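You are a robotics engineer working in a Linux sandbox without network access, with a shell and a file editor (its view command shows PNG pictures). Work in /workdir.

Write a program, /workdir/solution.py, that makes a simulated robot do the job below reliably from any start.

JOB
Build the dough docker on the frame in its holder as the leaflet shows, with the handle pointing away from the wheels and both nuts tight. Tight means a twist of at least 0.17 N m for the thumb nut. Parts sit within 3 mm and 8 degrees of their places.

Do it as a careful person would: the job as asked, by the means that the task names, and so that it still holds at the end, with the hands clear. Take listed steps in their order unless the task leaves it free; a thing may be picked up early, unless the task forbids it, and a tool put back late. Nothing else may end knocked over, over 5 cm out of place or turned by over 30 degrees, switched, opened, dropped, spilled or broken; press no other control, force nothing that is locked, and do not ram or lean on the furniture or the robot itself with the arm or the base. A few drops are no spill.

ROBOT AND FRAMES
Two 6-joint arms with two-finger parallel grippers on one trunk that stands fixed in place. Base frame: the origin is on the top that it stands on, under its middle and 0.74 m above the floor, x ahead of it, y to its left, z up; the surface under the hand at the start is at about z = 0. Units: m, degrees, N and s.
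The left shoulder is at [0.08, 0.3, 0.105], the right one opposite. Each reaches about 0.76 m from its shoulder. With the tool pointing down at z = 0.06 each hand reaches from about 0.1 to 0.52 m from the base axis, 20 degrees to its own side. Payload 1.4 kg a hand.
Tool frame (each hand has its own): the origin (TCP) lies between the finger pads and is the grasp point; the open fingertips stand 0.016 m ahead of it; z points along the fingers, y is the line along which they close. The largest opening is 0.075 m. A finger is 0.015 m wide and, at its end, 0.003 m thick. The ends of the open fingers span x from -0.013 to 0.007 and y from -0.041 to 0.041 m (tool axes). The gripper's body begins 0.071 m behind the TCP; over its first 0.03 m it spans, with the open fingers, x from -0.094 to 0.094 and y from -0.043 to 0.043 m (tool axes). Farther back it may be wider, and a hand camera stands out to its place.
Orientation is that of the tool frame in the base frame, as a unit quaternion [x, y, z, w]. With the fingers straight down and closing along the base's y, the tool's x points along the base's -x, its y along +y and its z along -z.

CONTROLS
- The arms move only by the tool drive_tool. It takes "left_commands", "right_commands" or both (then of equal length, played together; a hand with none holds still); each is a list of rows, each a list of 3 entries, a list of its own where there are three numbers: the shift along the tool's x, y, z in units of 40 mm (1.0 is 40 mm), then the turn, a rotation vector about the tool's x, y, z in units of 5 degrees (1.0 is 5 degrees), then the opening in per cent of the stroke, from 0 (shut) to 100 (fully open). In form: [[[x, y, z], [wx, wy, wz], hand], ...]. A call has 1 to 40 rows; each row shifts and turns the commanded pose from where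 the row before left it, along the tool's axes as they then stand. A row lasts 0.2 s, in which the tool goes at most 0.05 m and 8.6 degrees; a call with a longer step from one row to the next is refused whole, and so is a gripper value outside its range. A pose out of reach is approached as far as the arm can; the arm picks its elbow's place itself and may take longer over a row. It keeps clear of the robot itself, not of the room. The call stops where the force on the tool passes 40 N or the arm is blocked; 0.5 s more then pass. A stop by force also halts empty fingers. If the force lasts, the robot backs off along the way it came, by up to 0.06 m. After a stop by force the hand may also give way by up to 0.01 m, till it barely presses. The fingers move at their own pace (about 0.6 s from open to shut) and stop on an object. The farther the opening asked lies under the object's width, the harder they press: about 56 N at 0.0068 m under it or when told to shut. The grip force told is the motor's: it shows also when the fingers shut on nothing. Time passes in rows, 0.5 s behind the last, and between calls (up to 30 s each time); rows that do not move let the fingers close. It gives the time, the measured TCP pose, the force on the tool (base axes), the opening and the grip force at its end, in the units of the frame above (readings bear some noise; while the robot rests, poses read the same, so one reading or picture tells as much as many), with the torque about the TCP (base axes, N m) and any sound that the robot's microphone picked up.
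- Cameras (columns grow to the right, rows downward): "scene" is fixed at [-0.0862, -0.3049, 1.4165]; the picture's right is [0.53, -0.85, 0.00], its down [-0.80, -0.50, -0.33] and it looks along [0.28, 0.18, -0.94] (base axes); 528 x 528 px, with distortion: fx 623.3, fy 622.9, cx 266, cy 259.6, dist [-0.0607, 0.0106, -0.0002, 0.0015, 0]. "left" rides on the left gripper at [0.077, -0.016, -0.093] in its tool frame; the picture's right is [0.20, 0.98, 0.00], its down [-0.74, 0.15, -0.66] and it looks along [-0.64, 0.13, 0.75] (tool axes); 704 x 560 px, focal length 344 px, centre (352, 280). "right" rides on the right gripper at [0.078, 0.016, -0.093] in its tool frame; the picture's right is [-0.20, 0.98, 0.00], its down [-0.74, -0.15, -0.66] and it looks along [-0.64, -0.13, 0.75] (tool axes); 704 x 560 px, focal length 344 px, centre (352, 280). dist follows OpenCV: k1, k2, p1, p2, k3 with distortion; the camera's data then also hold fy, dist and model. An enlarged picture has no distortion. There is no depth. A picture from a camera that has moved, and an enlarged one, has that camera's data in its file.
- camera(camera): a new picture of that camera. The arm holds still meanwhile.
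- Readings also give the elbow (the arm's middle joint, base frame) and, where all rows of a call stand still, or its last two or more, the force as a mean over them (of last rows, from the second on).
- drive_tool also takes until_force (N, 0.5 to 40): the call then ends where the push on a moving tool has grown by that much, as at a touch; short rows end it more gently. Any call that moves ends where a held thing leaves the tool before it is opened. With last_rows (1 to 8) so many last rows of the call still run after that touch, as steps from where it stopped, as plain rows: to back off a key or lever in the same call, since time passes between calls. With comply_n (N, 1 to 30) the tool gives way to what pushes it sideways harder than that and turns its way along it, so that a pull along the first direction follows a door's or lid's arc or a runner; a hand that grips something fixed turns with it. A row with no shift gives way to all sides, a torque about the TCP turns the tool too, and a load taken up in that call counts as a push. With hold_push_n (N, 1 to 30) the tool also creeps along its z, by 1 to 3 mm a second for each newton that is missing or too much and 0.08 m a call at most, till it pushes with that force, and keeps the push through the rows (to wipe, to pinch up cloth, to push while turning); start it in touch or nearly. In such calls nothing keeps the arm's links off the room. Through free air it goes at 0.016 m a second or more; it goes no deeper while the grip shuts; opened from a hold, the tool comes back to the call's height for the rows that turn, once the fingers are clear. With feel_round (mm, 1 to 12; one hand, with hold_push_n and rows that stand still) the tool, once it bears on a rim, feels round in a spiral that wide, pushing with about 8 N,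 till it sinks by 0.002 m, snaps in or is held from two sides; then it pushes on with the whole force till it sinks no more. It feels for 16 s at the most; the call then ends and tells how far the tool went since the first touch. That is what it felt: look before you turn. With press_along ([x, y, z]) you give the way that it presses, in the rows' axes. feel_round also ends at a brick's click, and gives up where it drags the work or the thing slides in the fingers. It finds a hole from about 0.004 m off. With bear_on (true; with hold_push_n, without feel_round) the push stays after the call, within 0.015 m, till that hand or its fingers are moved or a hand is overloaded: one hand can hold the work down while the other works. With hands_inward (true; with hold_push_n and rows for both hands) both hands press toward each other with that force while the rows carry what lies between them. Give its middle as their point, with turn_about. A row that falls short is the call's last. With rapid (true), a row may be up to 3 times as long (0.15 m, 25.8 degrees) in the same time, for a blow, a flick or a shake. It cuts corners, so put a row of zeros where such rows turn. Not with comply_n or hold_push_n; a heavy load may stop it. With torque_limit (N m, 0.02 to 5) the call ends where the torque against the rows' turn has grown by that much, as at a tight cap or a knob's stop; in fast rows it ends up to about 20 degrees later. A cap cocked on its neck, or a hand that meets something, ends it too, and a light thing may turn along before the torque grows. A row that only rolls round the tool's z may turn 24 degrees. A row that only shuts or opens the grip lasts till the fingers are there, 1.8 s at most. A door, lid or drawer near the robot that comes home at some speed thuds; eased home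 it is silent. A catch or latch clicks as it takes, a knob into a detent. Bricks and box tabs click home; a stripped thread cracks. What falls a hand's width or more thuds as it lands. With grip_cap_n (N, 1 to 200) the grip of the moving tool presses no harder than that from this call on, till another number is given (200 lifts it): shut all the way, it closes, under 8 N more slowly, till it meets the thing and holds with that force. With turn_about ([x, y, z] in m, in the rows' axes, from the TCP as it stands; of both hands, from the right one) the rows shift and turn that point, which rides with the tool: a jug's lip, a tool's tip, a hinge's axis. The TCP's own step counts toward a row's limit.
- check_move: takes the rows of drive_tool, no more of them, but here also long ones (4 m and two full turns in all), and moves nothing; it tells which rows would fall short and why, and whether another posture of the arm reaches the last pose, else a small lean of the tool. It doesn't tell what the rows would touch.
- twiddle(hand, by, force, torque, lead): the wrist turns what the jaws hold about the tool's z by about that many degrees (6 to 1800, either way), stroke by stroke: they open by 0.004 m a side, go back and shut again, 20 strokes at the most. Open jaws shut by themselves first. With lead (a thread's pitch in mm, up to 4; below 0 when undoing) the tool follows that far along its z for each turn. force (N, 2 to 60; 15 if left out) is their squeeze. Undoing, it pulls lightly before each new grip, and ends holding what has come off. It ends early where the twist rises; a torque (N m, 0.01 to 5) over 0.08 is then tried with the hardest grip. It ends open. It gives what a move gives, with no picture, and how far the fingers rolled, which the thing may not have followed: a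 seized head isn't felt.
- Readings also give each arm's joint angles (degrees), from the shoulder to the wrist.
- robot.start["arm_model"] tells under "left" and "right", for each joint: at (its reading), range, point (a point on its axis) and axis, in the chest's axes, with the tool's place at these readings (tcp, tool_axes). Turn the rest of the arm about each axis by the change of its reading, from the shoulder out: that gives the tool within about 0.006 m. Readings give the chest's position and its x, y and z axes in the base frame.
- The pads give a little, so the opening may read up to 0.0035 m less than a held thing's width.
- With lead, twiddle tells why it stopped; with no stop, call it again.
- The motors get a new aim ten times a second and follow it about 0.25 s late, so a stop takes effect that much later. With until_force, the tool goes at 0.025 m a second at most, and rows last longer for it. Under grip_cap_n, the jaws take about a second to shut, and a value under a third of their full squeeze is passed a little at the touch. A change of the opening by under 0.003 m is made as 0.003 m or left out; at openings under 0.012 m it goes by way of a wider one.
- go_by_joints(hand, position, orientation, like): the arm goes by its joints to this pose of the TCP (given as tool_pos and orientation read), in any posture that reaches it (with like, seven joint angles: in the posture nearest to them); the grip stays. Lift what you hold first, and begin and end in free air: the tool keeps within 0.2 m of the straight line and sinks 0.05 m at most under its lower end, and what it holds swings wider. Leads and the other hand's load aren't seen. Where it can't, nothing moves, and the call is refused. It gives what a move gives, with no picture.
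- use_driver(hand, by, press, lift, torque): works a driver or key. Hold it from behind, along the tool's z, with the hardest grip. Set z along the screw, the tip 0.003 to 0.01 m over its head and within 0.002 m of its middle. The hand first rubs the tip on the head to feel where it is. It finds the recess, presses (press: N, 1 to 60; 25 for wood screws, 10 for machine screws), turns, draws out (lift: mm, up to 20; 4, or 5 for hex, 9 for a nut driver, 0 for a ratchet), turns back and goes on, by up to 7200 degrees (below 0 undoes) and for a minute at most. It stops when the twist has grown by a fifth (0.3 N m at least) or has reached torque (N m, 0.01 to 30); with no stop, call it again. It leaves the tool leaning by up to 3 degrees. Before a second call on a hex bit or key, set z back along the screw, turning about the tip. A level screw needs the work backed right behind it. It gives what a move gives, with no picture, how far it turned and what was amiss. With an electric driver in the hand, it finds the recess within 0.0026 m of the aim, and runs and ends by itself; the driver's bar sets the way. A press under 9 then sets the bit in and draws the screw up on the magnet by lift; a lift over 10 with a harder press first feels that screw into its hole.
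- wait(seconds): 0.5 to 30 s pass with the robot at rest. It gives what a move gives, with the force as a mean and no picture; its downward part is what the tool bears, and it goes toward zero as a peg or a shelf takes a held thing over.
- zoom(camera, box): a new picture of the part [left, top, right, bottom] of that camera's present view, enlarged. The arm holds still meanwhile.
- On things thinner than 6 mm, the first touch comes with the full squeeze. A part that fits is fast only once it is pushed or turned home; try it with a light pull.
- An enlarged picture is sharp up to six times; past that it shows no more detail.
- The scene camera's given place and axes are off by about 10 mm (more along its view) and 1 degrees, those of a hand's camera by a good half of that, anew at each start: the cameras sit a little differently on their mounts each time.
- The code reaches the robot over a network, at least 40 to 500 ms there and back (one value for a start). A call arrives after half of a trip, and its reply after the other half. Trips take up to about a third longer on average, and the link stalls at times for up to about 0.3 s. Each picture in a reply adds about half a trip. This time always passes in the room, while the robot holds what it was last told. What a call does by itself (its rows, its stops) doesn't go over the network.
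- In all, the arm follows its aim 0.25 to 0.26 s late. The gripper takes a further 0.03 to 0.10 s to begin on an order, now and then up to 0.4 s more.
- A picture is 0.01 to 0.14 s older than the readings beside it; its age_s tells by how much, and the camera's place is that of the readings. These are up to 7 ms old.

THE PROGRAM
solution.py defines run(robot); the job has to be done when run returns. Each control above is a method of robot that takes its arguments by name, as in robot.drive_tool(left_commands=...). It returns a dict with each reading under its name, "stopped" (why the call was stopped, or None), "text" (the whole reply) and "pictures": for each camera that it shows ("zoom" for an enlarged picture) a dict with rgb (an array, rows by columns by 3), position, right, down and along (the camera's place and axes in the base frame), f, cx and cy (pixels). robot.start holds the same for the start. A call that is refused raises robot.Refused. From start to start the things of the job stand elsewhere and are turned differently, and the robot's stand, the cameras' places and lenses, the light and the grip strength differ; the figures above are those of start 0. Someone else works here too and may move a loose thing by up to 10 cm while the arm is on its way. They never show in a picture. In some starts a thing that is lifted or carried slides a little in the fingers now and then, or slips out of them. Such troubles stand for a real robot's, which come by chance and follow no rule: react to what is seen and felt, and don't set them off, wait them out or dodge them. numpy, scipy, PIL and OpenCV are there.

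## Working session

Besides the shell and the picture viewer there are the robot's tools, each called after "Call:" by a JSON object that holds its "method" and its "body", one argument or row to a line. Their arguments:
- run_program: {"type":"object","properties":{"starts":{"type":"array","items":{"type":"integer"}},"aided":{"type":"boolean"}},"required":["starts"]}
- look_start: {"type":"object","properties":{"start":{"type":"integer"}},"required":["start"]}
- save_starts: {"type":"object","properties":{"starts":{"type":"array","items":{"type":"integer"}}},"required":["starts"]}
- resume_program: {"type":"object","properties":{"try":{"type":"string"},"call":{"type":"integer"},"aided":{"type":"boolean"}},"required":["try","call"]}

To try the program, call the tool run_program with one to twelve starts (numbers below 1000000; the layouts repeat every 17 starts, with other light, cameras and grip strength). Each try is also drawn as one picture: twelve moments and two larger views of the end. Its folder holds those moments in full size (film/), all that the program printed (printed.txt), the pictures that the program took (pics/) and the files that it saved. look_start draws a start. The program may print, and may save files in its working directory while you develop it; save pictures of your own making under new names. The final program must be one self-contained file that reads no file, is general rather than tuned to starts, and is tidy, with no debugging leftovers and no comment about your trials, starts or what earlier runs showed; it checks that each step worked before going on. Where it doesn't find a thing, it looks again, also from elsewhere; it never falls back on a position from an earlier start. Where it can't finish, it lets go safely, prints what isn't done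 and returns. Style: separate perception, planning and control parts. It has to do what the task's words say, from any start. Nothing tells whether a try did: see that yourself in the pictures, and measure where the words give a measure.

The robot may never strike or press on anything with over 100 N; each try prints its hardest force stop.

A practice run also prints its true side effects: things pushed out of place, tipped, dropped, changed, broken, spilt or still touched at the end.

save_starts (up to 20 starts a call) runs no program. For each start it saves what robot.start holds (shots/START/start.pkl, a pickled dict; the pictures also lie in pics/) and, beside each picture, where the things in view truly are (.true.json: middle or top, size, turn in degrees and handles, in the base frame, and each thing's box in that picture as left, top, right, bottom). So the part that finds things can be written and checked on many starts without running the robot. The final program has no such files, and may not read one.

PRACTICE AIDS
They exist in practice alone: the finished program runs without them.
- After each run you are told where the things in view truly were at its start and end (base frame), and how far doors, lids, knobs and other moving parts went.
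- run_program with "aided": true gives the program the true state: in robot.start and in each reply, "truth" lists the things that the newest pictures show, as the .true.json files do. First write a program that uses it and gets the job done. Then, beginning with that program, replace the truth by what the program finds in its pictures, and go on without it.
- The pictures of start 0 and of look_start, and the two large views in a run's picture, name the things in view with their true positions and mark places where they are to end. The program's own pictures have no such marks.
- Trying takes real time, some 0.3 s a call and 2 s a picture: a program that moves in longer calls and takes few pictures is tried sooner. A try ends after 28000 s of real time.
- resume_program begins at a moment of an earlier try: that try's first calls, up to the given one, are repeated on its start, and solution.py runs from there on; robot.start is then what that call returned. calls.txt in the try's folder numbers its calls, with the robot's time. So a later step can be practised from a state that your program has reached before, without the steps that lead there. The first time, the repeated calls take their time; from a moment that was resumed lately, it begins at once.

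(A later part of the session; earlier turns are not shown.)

```bash
cd /workdir/dev; wc -l src/*.py; cat src/a_geometry.py src/b_shape.py
```

```text
  108 src/a_geometry.py
  118 src/b_shape.py
  192 src/c_things.py
  183 src/d_fit.py
  204 src/e_arm.py
   32 src/f_scene.py
  285 src/g_plan.py
 1122 total
import itertools
from dataclasses import dataclass, field
from functools import lru_cache

import cv2
import numpy as np
from scipy.optimize import least_squares
from scipy.spatial import ConvexHull
from scipy.spatial.transform import Rotation

cv2.setNumThreads(1)

# =============================================================================
# Geometry: poses are 4 x 4 matrices in metres, angles are in degrees
# =============================================================================
MM = 1e-3
UP = np.array([0.0, 0.0, 1.0])


def unit(v):
    return v / np.maximum(np.linalg.norm(v, axis=-1, keepdims=True), 1e-12)


def wrap(angle, period=360.0):
    return (angle + period / 2) % period - period / 2


def direction(angle):
    """Level unit vector with that heading."""
    a = np.radians(angle)
    return np.stack([np.cos(a), np.sin(a), np.zeros_like(a)], axis=-1)


def heading_of(v):
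    return np.degrees(np.arctan2(v[..., 1], v[..., 0]))


def angle_between(a, b):
    return np.degrees(np.arccos(np.clip(np.sum(unit(a) * unit(b), axis=-1), -1, 1)))


def pose(position=(0, 0, 0), rotation=np.eye(3)):
    T = np.eye(4)
    T[:3, :3], T[:3, 3] = rotation, position
    return T


def turn(rotation_vector):
    return Rotation.from_rotvec(np.radians(rotation_vector)).as_matrix()


def turn_vector(rotation):
    return np.degrees(Rotation.from_matrix(rotation).as_rotvec())


def upright(position, yaw=0.0):
    return pose(position, turn(UP * yaw))


def inverse(T):
    return pose(-T[:3, :3].T @ T[:3, 3], T[:3, :3].T)


def carried(T, points):
    return np.asarray(points) @ T[:3, :3].T + T[:3, 3]


def shifted(T, shift):
    return pose(T[:3, 3] + shift, T[:3, :3])


def raised(T, height):
    return shifted(T, UP * height)


def turned_about(T, point, rotation):
    return pose(point + rotation @ (T[:3, 3] - point), rotation @ T[:3, :3])


def shortest_turn(a, b):
    """The least rotation that takes direction a to direction b."""
    return turn(unit(np.cross(a, b)) * angle_between(a, b))


def blend(A, B, share):
    rotation = A[:3, :3] @ turn(share * turn_vector(A[:3, :3].T @ B[:3, :3]))
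    return pose(A[:3, 3] + share * (B[:3, 3] - A[:3, 3]), rotation)


def distance(A, B):
    return float(np.linalg.norm(A[:3, 3] - B[:3, 3]))


def turn_between(A, B):
    return float(np.linalg.norm(turn_vector(A[:3, :3].T @ B[:3, :3])))


def yaw_of(T):
    return float(heading_of(T[:3, 0]))


def lean_of(T):
    return float(angle_between(T[:3, 2], UP))


def box_corners(low, high):
    return np.array(list(itertools.product(*zip(low, high))), float)


# =============================================================================
# Perception: edge models of the things
# =============================================================================
class Shape:
    """The edges of a rigid thing, and the convex solids that can hide edges.

    It is built in millimetres and kept in metres.
    """

    def __init__(self):
        self.creases = np.zeros((0, 4, 3))   # point, tangent, normals of both faces
        self.rods = np.zeros((0, 8))         # point on the axis, axis, radius, taper
        self.solids = []                     # rows of outward normal and offset

    def crease(self, points, tangents, face_a, face_b):
        rows = np.stack(np.broadcast_arrays(points * MM, tangents, face_a, face_b), axis=1)
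        self.creases = np.concatenate([self.creases, rows])

    def line(self, a, b, face_a, face_b, step=1.5):
        a, b = np.array(a, float), np.array(b, float)
        count = max(2, round(np.linalg.norm(b - a) / step))
        shares = (np.arange(count)[:, None] + 0.5) / count
        self.crease(a + shares * (b - a), unit(b - a), np.array(face_a, float), np.array(face_b, float))

    def rod(self, a, b, radius_a, radius_b, step=1.5):
        """A cylinder or cone, whose outline depends on where it is seen from."""
        a, b = np.array(a, float), np.array(b, float)
        length = np.linalg.norm(b - a)
        count = max(2, round(length / step))
        shares = (np.arange(count)[:, None] + 0.5) / count
        rows = np.hstack([(a + shares * (b - a)) * MM, np.tile(unit(b - a), (count, 1)),
                          (radius_a + shares * (radius_b - radius_a)) * MM,
                          np.full((count, 1), (radius_b - radius_a) / length)])
        self.rods = np.concatenate([self.rods, rows])

    def solid(self, corners):
        planes = ConvexHull(np.asarray(corners) * MM).equations
        self.solids.append(np.unique(planes.round(7), axis=0))

    def drum(self, radius, bottom, top, centre=(0, 0, 0)):
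        rim = centre + radius * direction(np.arange(0, 360, 22.5))
        self.solid(np.vstack([rim + UP * bottom, rim + UP * top]))

    def lathe(self, profile, step=1.5):
        """A turned surface about z; its (radius, height) corners run up the outside and in over the top."""
        profile = np.array(profile, float)
        runs = unit(np.diff(profile, axis=0))
        for corner, before, after in zip(profile[1:-1], runs[:-1], runs[1:]):
            out = direction(np.linspace(0, 360, max(16, round(6.3 * corner[0] / step)), endpoint=False))
            self.crease(corner[0] * out + UP * corner[1], np.cross(UP, out),
                        before[1] * out - before[0] * UP, after[1] * out - after[0] * UP)
        for low, high in zip(profile[:-1], profile[1:]):
            if high[1] - low[1] > 2:
                self.rod(UP * low[1], UP * high[1], low[0], high[0], step)

    def block(self, low, high, step=1.5, rounding=0.0):
        """A box; its rounded edges lie a little inside the sharp ones."""
        for along in range(3):
            i, j = (along + 1) % 3, (along + 2) % 3
            for si, sj in itertools.product((-1, 1), repeat=2):
                a, b = np.array(low, float), np.array(high, float)
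                a[i] = b[i] = (high if si > 0 else low)[i] - 0.3 * si * rounding
                a[j] = b[j] = (high if sj > 0 else low)[j] - 0.3 * sj * rounding
                self.line(a, b, si * np.eye(3)[i], sj * np.eye(3)[j], step)
        self.solid(box_corners(np.add(low, 0.3 * rounding), np.subtract(high, 0.3 * rounding)))

    def add(self, other, T=np.eye(4), edges=True):
        """Takes in another shape at pose T; without its edges it only hides things."""
        R, p = T[:3, :3], T[:3, 3]
        if edges:
            creases = other.creases @ R.T
            creases[:, 0] += p
            rods = np.hstack([carried(T, other.rods[:, :3]), other.rods[:, 3:6] @ R.T, other.rods[:, 6:]])
            self.creases = np.concatenate([self.creases, creases])
            self.rods = np.concatenate([self.rods, rods])
        for planes in other.solids:
            normals = planes[:, :3] @ R.T
            self.solids.append(np.column_stack([normals, planes[:, 3] - normals @ p]))
        return self

    def edges(self, eye):
        """Points and tangents of all edges for that eye, and which of them face it."""
        points, tangents, face_a, face_b = self.creases.transpose(1, 0, 2)
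        sight = unit(eye - points)
        facing = np.maximum(np.sum(face_a * sight, 1), np.sum(face_b * sight, 1)) > 0.02
        centre, axis, radius, taper = np.split(self.rods, [3, 6, 7], axis=1)
        along = np.sum((eye - centre) * axis, 1, keepdims=True)
        across = eye - centre - along * axis
        cosine = (radius + taper * along) / np.linalg.norm(across, axis=1, keepdims=True)
        across, sine = unit(across), np.sqrt(np.clip(1 - cosine ** 2, 0, 1))
        points, tangents, facing = [points], [tangents], [facing]
        for side in (-1, 1):
            out = cosine * across + side * sine * np.cross(axis, across)
            points.append(centre + radius * out)
            tangents.append(unit(axis + taper * out))
            facing.append(np.abs(cosine[:, 0]) < 0.9)
        return np.concatenate(points), np.concatenate(tangents), np.concatenate(facing)

    def hides(self, points, eye):
        """Which of the points lie behind one of the solids."""
        hidden = np.zeros(len(points), bool)
        for planes in self.solids:
            start = points @ planes[:, :3].T + planes[:, 3] + 0.25 * MM
            rate = (eye - points) @ planes[:, :3].T
            crossing = -start / np.where(np.abs(rate) < 1e-12, 1e-12, rate)
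            enter = np.where(rate < 0, crossing, 0.0).max(1)
            leave = np.where(rate >= 0, crossing, 1.0).min(1)
            hidden |= np.maximum(enter, 0) < np.minimum(leave, 1)
        return hidden

    def outline(self, eye):
        """Points and tangents of the edges that the eye sees."""
        points, tangents, facing = self.edges(eye)
        points, tangents = points[facing], tangents[facing]
        seen = ~self.hides(points, eye)
        return points[seen], tangents[seen]
```

```bash
cd /workdir/dev; cat src/c_things.py src/d_fit.py
```

```text
# =============================================================================
# The things of the job (millimetres); each stands on its origin, its bore along z
# =============================================================================
ROUND_POST, SQUARE_POST = -26.0, 26.0     # along the frame's x
PLATE_TOP, SHOULDER, STUD_TOP = 21.0, 133.0, 150.0
REST_HEIGHT = 12.0                        # of the block that the top link lies on
LEAFLET_WIDTH, LEAFLET_LENGTH, LEAFLET_LEAN = 420.0, 325.0, 36.0


@dataclass(frozen=True)
class Solid:
    """What the planner keeps clear of: a box whose sides are widened by a radius."""
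    pose: np.ndarray
    half: np.ndarray
    radius: float = 0.0

    def at(self, T):
        return Solid(T @ self.pose, self.half, self.radius)

    def distances(self, points):
        out = np.abs((points - self.pose[:3, 3]) @ self.pose[:3, :3]) - self.half
        side = np.hypot(np.maximum(out[..., 0], 0), np.maximum(out[..., 1], 0)) - self.radius
        ends = out[..., 2]
        return np.hypot(np.maximum(side, 0), np.maximum(ends, 0)) + np.minimum(np.maximum(side, ends), 0)


def box(low, high):
    return Solid(pose(np.add(low, high) / 2 * MM), np.subtract(high, low) / 2 * MM)


def cylinder(radius, bottom, top, x=0.0):
    return Solid(pose((x * MM, 0, (bottom + top) / 2 * MM)), UP * (top - bottom) / 2 * MM, radius * MM)


def tube_shape(radius, height, bore, chamfer=0.8):
    shape = Shape()
    shape.lathe([(0, 0), (radius - chamfer, 0), (radius, chamfer), (radius, height - chamfer),
                 (radius - chamfer, height), (bore + chamfer, height), (bore, height - chamfer), (bore, 0)], 1.2)
    shape.drum(radius - 0.4, 0, height - chamfer)
    return shape


def wheel_shape(spikes=True):
    shape = tube_shape(17.95, 14, 6.25)
    for out in direction(np.arange(0.0, 360 * spikes, 36)):
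        side = np.cross(UP, out)
        shape.rod(18.5 * out + 7 * UP, 27.2 * out + 7 * UP, 2.46, 1.47, 2)
        shape.line(28 * out + 7 * UP - 0.6 * side, 28 * out + 7 * UP + 0.6 * side, UP, out)
    return shape


def nut_shape():
    shape = Shape()
    shape.lathe([(0, 0), (7.5, 0), (7.5, 4.5), (11.5, 4.5), (11.5, 5.5)], 1)
    shape.lathe([(11.3, 15.4), (11.3, 16.4), (10.7, 17), (3.6, 17), (2.8, 16.2), (2.8, 0)], 0.8)
    shape.rod(5.5 * UP, 15.5 * UP, 11.8, 11.8, 0.8)
    shape.drum(11.3, 4.5, 16.4)
    return shape


def handle_shape():
    shape = Shape()
    shape.block((-13.85, -13, 0), (17.8, 13, 26), 1.2, 1.5)
    for out in direction(np.arange(0.0, 360, 90)):
        side = 4.5 * np.cross(UP, out)
        shape.line(4.9 * out - side + 26 * UP, 4.9 * out + side + 26 * UP, UP, UP, 0.8)
    wood = Shape()
    wood.lathe([(11.3, 18), (12.85, 19.5), (12.85, 121.8), (10.8, 123.9), (0, 123.9)], 2)
    wood.drum(12.5, 19.5, 121.8)
    return shape.add(wood, pose(13 * MM * UP, turn([0, 90, 0])))


def link_shape():
    shape = Shape()
    shape.block((-40, -14, 0), (40, 14, 8), 1.5, 0.4)
    hole = Shape()
    hole.lathe([(4.6, 8), (3.6, 8), (3.6, 0)], 0.8)
    for x in (ROUND_POST, SQUARE_POST):
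        shape.add(hole, pose((x * MM, 0, 0)))
    return shape


def frame_shape():
    shape = Shape()
    shape.block((-39.85, -13.85, 13), (39.85, 13.85, 20.8), 2)
    shape.block((SQUARE_POST - 4.1, -4.1, PLATE_TOP), (SQUARE_POST + 4.1, 4.1, SHOULDER - 0.3), 1.5, 1.3)
    post = Shape()
    post.lathe([(5.91, PLATE_TOP), (5.91, SHOULDER - 1.3), (4.7, SHOULDER - 0.1), (2.93, SHOULDER - 0.1),
                (2.93, SHOULDER)], 1.5)
    post.drum(5.9, PLATE_TOP, SHOULDER - 1.3)
    shape.add(post, pose((ROUND_POST * MM, 0, 0)))
    stud = Shape()
    stud.lathe([(2.92, SHOULDER + 0.5), (2.9, STUD_TOP - 1), (1.9, STUD_TOP), (0, STUD_TOP)], 0.8)
    stud.drum(2.9, SHOULDER, STUD_TOP - 1)
    for x in (ROUND_POST, SQUARE_POST):
        shape.add(stud, pose((x * MM, 0, 0)))
    return shape


def holder_shape():
    shape = Shape()
    shape.block((-65.15, -40.15, 0), (65.15, 40.15, 20.25), 3, 1)
    return shape


@lru_cache(maxsize=32)
def finger_shape(opening):
    """Both fingers in the tool's axes at that opening (mm)."""
    shape = Shape()
    x, y, z = np.eye(3)
    for out in (y, -y):
        def at(*corner):
            return corner[0] * x + (opening / 2 + corner[1]) * out + corner[2] * z
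        shape.line(at(7, 1.8, 15), at(7.7, 6.4, -13.3), x, out, 1)
        shape.line(at(7.7, 6.4, -13.3), at(8.2, 20.5, -48), x, out, 1.5)
        shape.line(at(7, 0, 15), at(7.7, 0.4, -13.3), x, -out, 1)
        shape.line(at(7.7, 0.4, -13.3), at(8.2, 2.5, -48), x, -out, 3)
        shape.line(at(-7.4, 0, 16), at(6, 0, 16), -out, z, 1)
        shape.line(at(-7.4, 0, 15.5), at(-40, 1, -25), -out, -x, 1.5)
        shape.line(at(6.7, 0.6, 15.7), at(6.7, 1.2, 15.7), x, z, 0.4)
        knee = [(7.7, 0.6, -13.3), (7.7, 6.4, -13.3), (-30, 0.8, -13.3), (-30, 6.4, -13.3)]
        shape.solid([at(*c) for c in knee + [(7, 0, 16), (7, 1.8, 16), (-7.4, 0, 16), (-7.4, 1.8, 16)]])
        shape.solid([at(*c) for c in knee + [(8.2, 2.8, -48), (8.2, 20.5, -48), (-55, 4.5, -48), (-55, 20.5, -48)]])
    shape.solid(box_corners((-95, -55, -90), (12, 55, -48)))
    return shape


@dataclass(frozen=True, eq=False)
class Kind:
    name: str
    shape: Shape
    height: float
    width: float          # where the fingers take it
    solids: tuple
    spin: float           # the least turn about z that leaves it alike; 0 if any does
    sites: tuple          # where it is taken: x of the grip, height of the fingers' lowest corner


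WHEEL = Kind("wheel", wheel_shape(), 14, 36, (cylinder(18, 0, 14), cylinder(28.5, 4.5, 9.5)), 36, ((0, 7.0),))
RING = Kind("spacer ring", tube_shape(11.45, 10, 6.3), 10, 23, (cylinder(11.5, 0, 10),), 0, ((0, 1.8),))
SLEEVE = Kind("sleeve", tube_shape(11.4, 43, 5.95), 43, 23, (cylinder(11.5, 0, 43),), 0, ((0, 16.0), (0, 28.0)))
NUT = Kind("thumb nut", nut_shape(), 17, 23.5, (cylinder(12, 0, 17),), 0, ((0, 5.0),))
HANDLE = Kind("handle", handle_shape(), 26, 26, (box((-14, -13, 0), (124, 13, 26)),), 360,
              ((2, 5.0), (2, 13.0), (32, 3.0), (48, 3.0)))
LINK = Kind("top link", link_shape(), 8, 28, (box((-40, -14, 0), (40, 14, 8)),), 180, ((0, 1.5),))
STOCK = {WHEEL: 5, RING: 4, SLEEVE: 2, HANDLE: 1, LINK: 1, NUT: 2}

FRAME, HOLDER = frame_shape(), holder_shape()
FRAME_IN_HOLDER = Shape().add(FRAME).add(HOLDER)
HUB = wheel_shape(spikes=False)


@dataclass(eq=False)
class Thing:
    kind: Kind
    pose: np.ndarray

    @property
    def middle(self):
        return carried(self.pose, self.kind.solids[0].pose[:3, 3])

    def solids(self):
        return [solid.at(self.pose) for solid in self.kind.solids]


@dataclass(frozen=True)
class Step:
    """One step of the leaflet: the part, and where its origin ends on the frame."""
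    kind: Kind
    x: float
    z: float

    @property
    def seat(self):
        return pose((self.x * MM, 0, self.z * MM))

    def __str__(self):
        place = {ROUND_POST: "the round post", SQUARE_POST: "the square post"}.get(self.x, "both studs")
        return f"{self.kind.name} on {place}, {self.z - PLATE_TOP:.0f} mm up"


def leaflet_steps():
    steps = []
    for x, kinds in ((ROUND_POST, [WHEEL] + [RING, WHEEL] * 4), (SQUARE_POST, [SLEEVE, HANDLE, SLEEVE])):
        z = PLATE_TOP
        for kind in kinds:
            steps.append(Step(kind, x, z))
            z += kind.height
    return steps + [Step(LINK, 0.0, SHOULDER)] + [Step(NUT, x, SHOULDER + LINK.height)
                                                  for x in (ROUND_POST, SQUARE_POST)]


# =============================================================================
# Perception: fitting edge models to pictures
# =============================================================================
class Picture:
    """One picture with its camera's lens; points are given in the camera's axes."""

    def __init__(self, rgb, focal, centre):
        self.rgb, self.focal, self.centre = rgb, focal, np.array(centre, float)
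        self.size = np.array(rgb.shape[1::-1])
        self._slopes, self._reduced = None, {}

    @classmethod
    def of(cls, data):
        return cls(np.asarray(data["rgb"]), data["f"], (data["cx"] - 0.5, data["cy"] - 0.5))

    def reduced(self, factor):
        """The same view with about that many times fewer pixels across."""
        factor = 2 ** (round(2 * np.log2(factor)) / 2)
        if factor <= 1:
            return self
        if factor not in self._reduced:
            rgb = cv2.resize(self.rgb, None, fx=1 / factor, fy=1 / factor, interpolation=cv2.INTER_AREA)
            self._reduced[factor] = Picture(rgb, self.focal / factor, (self.centre + 0.5) / factor - 0.5)
        return self._reduced[factor]

    def project(self, points):
        return self.centre + self.focal * points[..., :2] / np.maximum(points[..., 2:], 1e-3)

    def rays(self, pixels):
        flat = (np.asarray(pixels, float) - self.centre) / self.focal
        return np.concatenate([flat, np.ones_like(flat[..., :1])], axis=-1)

    def contains(self, pixels, margin=3):
        return np.all((pixels > margin) & (pixels < self.size - 1 - margin), axis=-1)

    def slopes(self):
        """Structure tensor of the log colours, in units of the picture's own grain."""
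        if self._slopes is None:
            image = cv2.GaussianBlur(np.log(self.rgb.astype(np.float32) + 40), (0, 0), 0.9)
            gx = cv2.Scharr(image, cv2.CV_32F, 1, 0, scale=1 / 32)
            gy = cv2.Scharr(image, cv2.CV_32F, 0, 1, scale=1 / 32)
            tensor = np.dstack([np.sum(gx * gx, 2), np.sum(gx * gy, 2), np.sum(gy * gy, 2)])
            grain = np.percentile(tensor[::4, ::4, 0] + tensor[::4, ::4, 2], 35)
            self._slopes = tensor / np.float32(8 * grain + 0.012 ** 2)
        return self._slopes

    def contrast(self, pixels, normals):
        """How strong an edge with each row's normal is at that row's pixels."""
        tensor = cv2.remap(self.slopes(), pixels.astype(np.float32), None, cv2.INTER_LINEAR)
        nx, ny = normals[:, :1].astype(np.float32), normals[:, 1:].astype(np.float32)
        across = nx * nx * tensor[..., 0] + 2 * nx * ny * tensor[..., 1] + ny * ny * tensor[..., 2]
        along = tensor[..., 0] + tensor[..., 2] - across
        return np.sqrt(np.maximum(across - 4 * along, 0))

    def crossings(self, pixels, normals, reach):
        """Edges met along each normal: their distances in pixels and how sure each is."""
        steps = np.arange(-reach - 1, reach + 2)
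        profile = self.contrast(pixels[:, None] + steps[None, :, None] * normals[:, None], normals)
        before, here, after = profile[:, :-2], profile[:, 1:-1], profile[:, 2:]
        peak = (here > before) & (here >= after)
        offsets = steps[1:-1] + 0.5 * (after - before) / np.maximum(2 * here - before - after, 1e-6) * peak
        return offsets, peak * here ** 2 / (1 + here ** 2)


@dataclass
class View:
    """Pictures taken from one place, and the solids in front of the camera (in its axes)."""
    pictures: list
    blind: Shape = field(default_factory=Shape)

    def behind(self, shape, T):
        """The same view with one more thing that hides edges."""
        return View(self.pictures, Shape().add(self.blind).add(shape, T, edges=False))

    def coarse(self, T, pixels_per_mm):
        """Its sharpest picture that holds the place, reduced to about that scale there."""
        place = T[:3, 3]
        picture = max(self.pictures, key=lambda p: p.focal if p.contains(p.project(place), 20) else -p.focal)
        return View([picture.reduced(picture.focal * MM / max(place[2], 0.03) / pixels_per_mm)], self.blind)

    def edges(self, shape, T):
        """The shape's visible edge points and their normals, each in the sharpest picture that holds it."""
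        points, tangents = shape.outline(inverse(T)[:3, 3])
        points, tangents = carried(T, points), tangents @ T[:3, :3].T
        free = (points[:, 2] > 0.02) & ~self.blind.hides(points, np.zeros(3))
        for picture in sorted(self.pictures, key=lambda p: -p.focal):
            mine = free & picture.contains(picture.project(points))
            free &= ~mine
            if mine.any():
                run = unit(tangents[mine, :2] - points[mine, :2] * tangents[mine, 2:] / points[mine, 2:])
                yield picture, points[mine], np.column_stack([-run[:, 1], run[:, 0]])


@dataclass
class Fit:
    pose: np.ndarray        # of the shape in the camera's axes
    support: float          # the share of its visible edges that the pictures show
    count: int              # how many edge points were in view
    weights: np.ndarray     # how firmly they fix its shift and turn, in its own axes


def trust(shift, tilt, spin):
    """Weights for a pose believed to within that shift (m), tilt of its z axis and spin about it."""
    spread = np.concatenate([np.broadcast_to(shift, 3), np.radians([*np.broadcast_to(tilt, 2), spin])])
    return np.diag(spread ** -2.0)


def drift(belief, T):
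    """Shift and turn (radians) from the believed pose to T, in T's axes."""
    return np.concatenate([(T[:3, 3] - belief[:3, 3]) @ T[:3, :3],
                           np.radians(turn_vector(belief[:3, :3].T @ T[:3, :3]))])


def support_of(shape, view, T, slack=1.0):
    """How well the pictures show the shape's edges at pose T, and how many are in view."""
    found = [np.zeros(0)]
    for picture, points, normals in view.edges(shape, T):
        offsets, sureness = picture.crossings(picture.project(points), normals, int(2 * slack + 1))
        found.append((sureness * np.exp(-0.5 * (offsets / slack) ** 2)).max(1))
    found = np.concatenate(found)
    return float(found.sum() / (len(found) + 10)), len(found)


def refine(shape, view, start, belief, weights, blurs=(3, 2, 1.4, 1, 0.8)):
    """Slides the shape onto the nearest edges, held loosely to the believed pose.

    The blurs (pixels) tell how far an edge may lie from the shape in each round.
    """
    T, firmness = start, weights
    for blur in blurs:
        rows, offsets, sureness = [], [], []
        for picture, points, normals in view.edges(shape, T):
            found = picture.crossings(picture.project(points), normals, int(2.5 * blur + 1))
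            depth = points[:, 2:]
            pull = picture.focal / depth * np.column_stack([normals, -np.sum(normals * points[:, :2] / depth, 1)])
            rows.append(np.hstack([pull, np.cross(points - T[:3, 3], pull)]).reshape(-1, 3) @ T[:3, :3])
            offsets.append(found[0])
            sureness.append(found[1])
        if not rows:
            break
        rows, offsets, sureness = np.vstack(rows).reshape(-1, 6), np.vstack(offsets), np.vstack(sureness)
        held = weights @ drift(belief, T)
        step = np.zeros(6)
        for _ in range(4):
            match = sureness * np.exp(-0.5 * ((offsets - (rows @ step)[:, None]) / blur) ** 2)
            match /= (match.sum(1, keepdims=True) + 0.25) * blur ** 2 * max(1.0, len(rows) / 100)
            firmness = (rows.T * match.sum(1)) @ rows + weights
            step = np.linalg.solve(firmness, rows.T @ np.sum(match * offsets, 1) - held)
        T = T @ pose(step[:3], turn(np.degrees(step[3:])))
    return Fit(T, *support_of(shape, view, T), firmness)


def sweep(shape, view, guesses, reach, keep):
    """Tries each guessed pose at all shifts across the view, up to reach (m); the best come first."""
    found = []
    for T in guesses:
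        for picture, points, normals in view.edges(shape, T):
            middle, every = points.mean(0), max(1, len(points) // 120)
            span = min(40, int(reach * picture.focal / middle[2]) + 1)
            steps = np.arange(-span, span + 1.0)
            shifts = np.stack(np.meshgrid(steps, steps), axis=-1).reshape(-1, 2)
            contrast = picture.contrast(picture.project(points[::every])[:, None] + shifts, normals[::every])
            score = np.sum(contrast / (1.5 + contrast), 0) / (len(contrast) + 10)
            score = score.reshape(len(steps), -1)
            peaks = np.flatnonzero(score >= cv2.dilate(score, np.ones((5, 5), np.uint8)))
            for index in peaks[np.argsort(-score.flat[peaks])[:keep]]:
                goal = picture.rays(picture.project(middle) + shifts[index]) * middle[2]
                found.append((score.flat[index], shifted(T, goal - middle)))
    return [T for _, T in sorted(found, key=lambda f: -f[0])[:keep]]


def locate(shape, view, belief, weights, reach, spins=(0,), guesses=None, scale=1.2, keep=3):
    """The best fit within reach (m) of the believed pose, at any of the spins about its z."""
    coarse = view.coarse(belief, scale)
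    guesses = [T @ upright((0, 0, 0), spin) for T in guesses or [belief] for spin in spins]
    best = Fit(belief, 0.0, 0, weights)
    for T in sweep(shape, coarse, guesses, reach, keep):
        spun = belief @ upright((0, 0, 0), yaw_of(inverse(belief) @ T))
        T = refine(shape, coarse, T, spun, weights, (2, 1.5, 1, 0.8)).pose
        best = max(best, refine(shape, view, T, spun, weights), key=lambda fit: fit.support)
    return best
```

```bash
cd /workdir/dev; cat src/e_arm.py src/f_scene.py
```

```text
# =============================================================================
# The arms: kinematics, and the errors of their readings
# =============================================================================
UPPER_ARM, FOREARM, WRIST, FOREARM_BEND = 0.264, 0.2522, 0.0739, np.radians(13.75)
TCP_FROM_WRIST = np.array([0.044, 0.0, 0.1664])
JOINT_LOW = np.array([-148.0, -88, 30, -88, -88, -118])
JOINT_HIGH = np.array([148.0, 118, 175, 88, 88, 118])
MAX_OPENING = 75.0


def spun(axis, angles):
    """Rotations about one of the base axes by all the angles (radians)."""
    R = np.zeros(np.shape(angles) + (3, 3))
    i, j = (axis + 1) % 3, (axis + 2) % 3
    R[..., axis, axis] = 1
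    R[..., i, i] = R[..., j, j] = np.cos(angles)
    R[..., j, i], R[..., i, j] = np.sin(angles), -np.sin(angles)
    return R


def tool_pose(position, heading, tilt):
    """The tool leaning by tilt from straight down, its fingertips toward the heading."""
    return pose(position, spun(2, np.radians(heading)) @ spun(1, np.radians(180 - tilt)))


def camera_pose(picture):
    left, _, right = np.linalg.svd(np.column_stack([picture[k] for k in ("right", "down", "along")]))
    return pose(picture["position"], left @ right)


def read_pose(reply, side):
    return pose(reply[f"{side}_tool_pos"], Rotation.from_quat(reply[f"{side}_orientation"]).as_matrix())


class Arm:
    """Joint angles are those read; the tool truly stands where they and their errors put it.

    All methods also take stacks of joint angles or poses.
    """

    def __init__(self, side, start):
        self.side = side
        points = np.array(start["arm_model"][side]["point"]) + start["chest position"]
        self.base = np.append(points[0, :2], points[1, 2])
        self.shoulder_lead = np.linalg.norm(points[1, :2] - points[0, :2])
        self.outward = np.sign(self.base[1])
        reading = read_pose(start, side)
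        self.home = self.read_joints(reading)
        self.lens = Picture.of(start["pictures"][side])
        self.read_mount = inverse(reading) @ camera_pose(start["pictures"][side])
        self.mount = self.read_mount
        self.set_errors(np.zeros(12))

    def set_errors(self, errors):
        """Joint offsets, a shift of the whole arm (mm) and a turn of the camera about the TCP."""
        self.errors = errors
        self.shift = errors[6:9] * MM + (self.reading(self.home) - self.reading(self.home + errors[:6]))[:3, 3]
        self.camera_turn = pose(rotation=turn(errors[9:]))

    def bones(self, joints):
        """Shoulder, elbow, end of the forearm and wrist."""
        swing, lift, elbow, nod = np.moveaxis(np.radians(joints), -1, 0)[:4]
        out = direction(np.degrees(swing))
        points = [self.base + self.shoulder_lead * out]
        for length, angle in ((UPPER_ARM, lift), (FOREARM, lift + elbow - FOREARM_BEND), (WRIST, lift + elbow + nod)):
            points.append(points[-1] + length * (np.sin(angle)[..., None] * out + np.cos(angle)[..., None] * UP))
        return points

    def reading(self, joints):
        """The tool's pose as the robot reads it."""
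        swing, lift, elbow, nod, sway, roll = np.moveaxis(np.radians(joints), -1, 0)
        T = np.zeros(swing.shape + (4, 4))
        T[..., :3, :3] = spun(2, swing) @ spun(1, lift + elbow + nod) @ spun(0, -sway) @ spun(2, roll)
        T[..., :3, 3] = self.bones(joints)[-1] + T[..., :3, :3] @ TCP_FROM_WRIST
        T[..., 3, 3] = 1
        return T

    def read_joints(self, T):
        """The joint angles that give this reading; NaN where it is out of reach."""
        wrist = T[..., :3, 3] - T[..., :3, :3] @ TCP_FROM_WRIST - self.base
        swing = np.arctan2(wrist[..., 1], wrist[..., 0])
        R = spun(2, -swing) @ T[..., :3, :3]
        pitch = np.arctan2(R[..., 0, 2], R[..., 2, 2]) % (2 * np.pi)
        sway = np.arcsin(np.clip(R[..., 1, 2], -1, 1))
        roll = np.arctan2(R[..., 1, 0], R[..., 1, 1])
        out = np.hypot(wrist[..., 0], wrist[..., 1]) - self.shoulder_lead - WRIST * np.sin(pitch)
        up = wrist[..., 2] - WRIST * np.cos(pitch)
        cosine = (out ** 2 + up ** 2 - UPPER_ARM ** 2 - FOREARM ** 2) / (2 * UPPER_ARM * FOREARM)
        bend = np.arccos(np.where(np.abs(cosine) < 1, cosine, np.nan))
        lift = np.arctan2(out, up) - np.arctan2(FOREARM * np.sin(bend), UPPER_ARM + FOREARM * np.cos(bend))
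        elbow = bend + FOREARM_BEND
        return np.degrees(np.stack([swing, lift, elbow, pitch - lift - elbow, sway, roll], axis=-1))

    @staticmethod
    def sag(joints):
        """How far the arm's own weight bends it beyond its readings."""
        _, lift, elbow, nod, sway, _ = np.moveaxis(np.radians(joints), -1, 0)
        pitch = lift + elbow + nod
        hand = np.sin(pitch) * (0.15 * np.cos(sway) + 0.012)
        whole = hand + 0.325 * np.sin(lift + elbow - FOREARM_BEND) + 0.47 * np.sin(lift)
        return np.stack([0 * hand, whole, 0 * hand, 5.5 * hand, 0.3 * np.cos(pitch) * np.sin(sway), 0 * hand], axis=-1)

    def true_joints(self, joints):
        return joints + self.errors[:6] + self.sag(joints) - self.sag(self.home)

    def tool(self, joints):
        """Where the tool truly is."""
        T = self.reading(self.true_joints(joints))
        T[..., :3, 3] += self.shift
        return T

    def camera(self, joints):
        return self.tool(joints) @ self.camera_in_tool

    @property
    def camera_in_tool(self):
        return self.camera_turn @ self.mount

    def joints_for(self, T):
        """The readings at which the tool is truly at T."""
        T = np.array(T)
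        T[..., :3, 3] -= self.shift
        true = self.read_joints(T)
        near = 2 * true - self.true_joints(true)
        return near + true - self.true_joints(near)

    @staticmethod
    def slack(joints):
        """Degrees left to the nearest joint limit; negative out of reach."""
        return np.nan_to_num(np.minimum(joints - JOINT_LOW, JOINT_HIGH - joints).min(-1), nan=-90)


@dataclass
class Shot:
    """A view from a hand camera, with the readings that it was taken at."""
    arm: Arm
    joints: np.ndarray
    view: View

    @property
    def camera(self):
        return self.arm.camera(self.joints)

    def seen(self, T):
        """A pose in the base frame as the camera should see it."""
        return inverse(self.camera) @ T

    def doubt(self, seen, shift=0.7 * MM, twist=0.3):
        """Covariance of such a pose, in its own axes, if the hand is off by that much."""
        lever = carried(inverse(self.arm.camera_in_tool @ seen), np.zeros(3))
        spread = np.eye(6)
        spread[:3, 3:] = -np.cross(lever, np.eye(3))
        return spread @ np.linalg.inv(trust(shift, twist, twist)) @ spread.T


# =============================================================================
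# Perception: calibration
# =============================================================================
def fit_mount(arm, shut, others):
    """Finds where the camera sits from its views of the fingers: one shut, and others by their openings."""
    belief = inverse(arm.read_mount)
    weights = trust(6 * MM, 0.4, 0.4)
    guesses = [shifted(belief, UP * depth * MM) for depth in range(-18, 19, 4)]
    best = Fit(belief, 0.0, 0, weights)
    for T in sweep(finger_shape(0), shut.coarse(belief, 1.4), guesses, 16 * MM, 6):
        for blur in (5, 4, 3, 2, 1.5, 1, 1):
            fits = [refine(finger_shape(opening), view, T, belief, weights / (len(others) + 1), (blur,))
                    for opening, view in [(0, shut), *others.items()]]
            firmness = sum(fit.weights for fit in fits)
            step = np.linalg.solve(firmness, sum(fit.weights @ drift(T, fit.pose) for fit in fits))
            T = T @ pose(step[:3], turn(np.degrees(step[3:])))
        found = Fit(T, np.mean([fit.support for fit in fits]), 0, firmness)
        best = max(best, found, key=lambda fit: fit.support)
    return best


class Calibration:
    """Works out the errors of both arms, and the holder's place, from sightings of the frame in it."""
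    SPREAD = np.array([0.5, 0.35, 0.5, 2.6, 1.6, 2.4, 1.0, 1.0, 1.0, 0.45, 0.3, 0.2])

    def __init__(self, arms):
        self.arms, self.sightings, self.place = arms, [], None

    @property
    def holder(self):
        return upright(np.append(self.place[:2] * MM, 0), self.place[2])

    def add(self, shot, fit):
        if self.place is None:
            first = shot.camera @ fit.pose
            self.place = np.append(first[:2, 3] / MM, yaw_of(first))
        doubt = np.linalg.inv(fit.weights) + shot.doubt(fit.pose)
        self.sightings.append((shot, fit.pose, np.linalg.cholesky(np.linalg.inv(doubt)).T))
        start = np.concatenate([self.place] + [arm.errors for arm in self.arms])
        self._misfit(least_squares(self._misfit, start, loss="soft_l1", f_scale=2.0, ftol=1e-4).x)

    def _misfit(self, values):
        self.place = values[:3]
        for arm, errors in zip(self.arms, values[3:].reshape(-1, 12)):
            arm.set_errors(errors)
        return np.concatenate([arm.errors / self.SPREAD for arm in self.arms]
                              + [root @ drift(shot.seen(self.holder), seen) for shot, seen, root in self.sightings])


# =============================================================================
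# Perception: what is known of the table
# =============================================================================
class Scene:
    def __init__(self):
        self.holder = self.frame = self.leaflet = self.rest = None
        self.loose, self.mounted = [], []

    def things(self):
        return self.loose + self.mounted

    def furniture(self):
        """The leaflet, and all behind it."""
        if self.leaflet is None:
            return []
        depth = LEAFLET_LENGTH * np.sin(np.radians(LEAFLET_LEAN))
        board = box((0, -LEAFLET_WIDTH / 2, 0), (120, LEAFLET_WIDTH / 2, LEAFLET_LENGTH))
        return [board.at(self.leaflet @ pose(rotation=turn([0, LEAFLET_LEAN, 0]))),
                box((depth, -1500, 0), (depth + 500, 1500, 1000)).at(self.leaflet)]

    def fixtures(self):
        solids = []
        if self.holder is not None:
            solids += [box((-65, -40, 0), (65, 40, PLATE_TOP)).at(self.holder),
                       box((-86, -12, 0), (86, 12, 7)).at(self.holder)]
            solids += [cylinder(radius, 0, top, x).at(self.frame) for x in (ROUND_POST, SQUARE_POST)
                       for radius, top in ((6, SHOULDER), (3, STUD_TOP))]
        if self.rest is not None:
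            solids += [box((-29, -17, 0), (29, 17, REST_HEIGHT)).at(self.rest), box((-50, -12, 0), (50, 12, 6)).at(self.rest)]
        return solids
```

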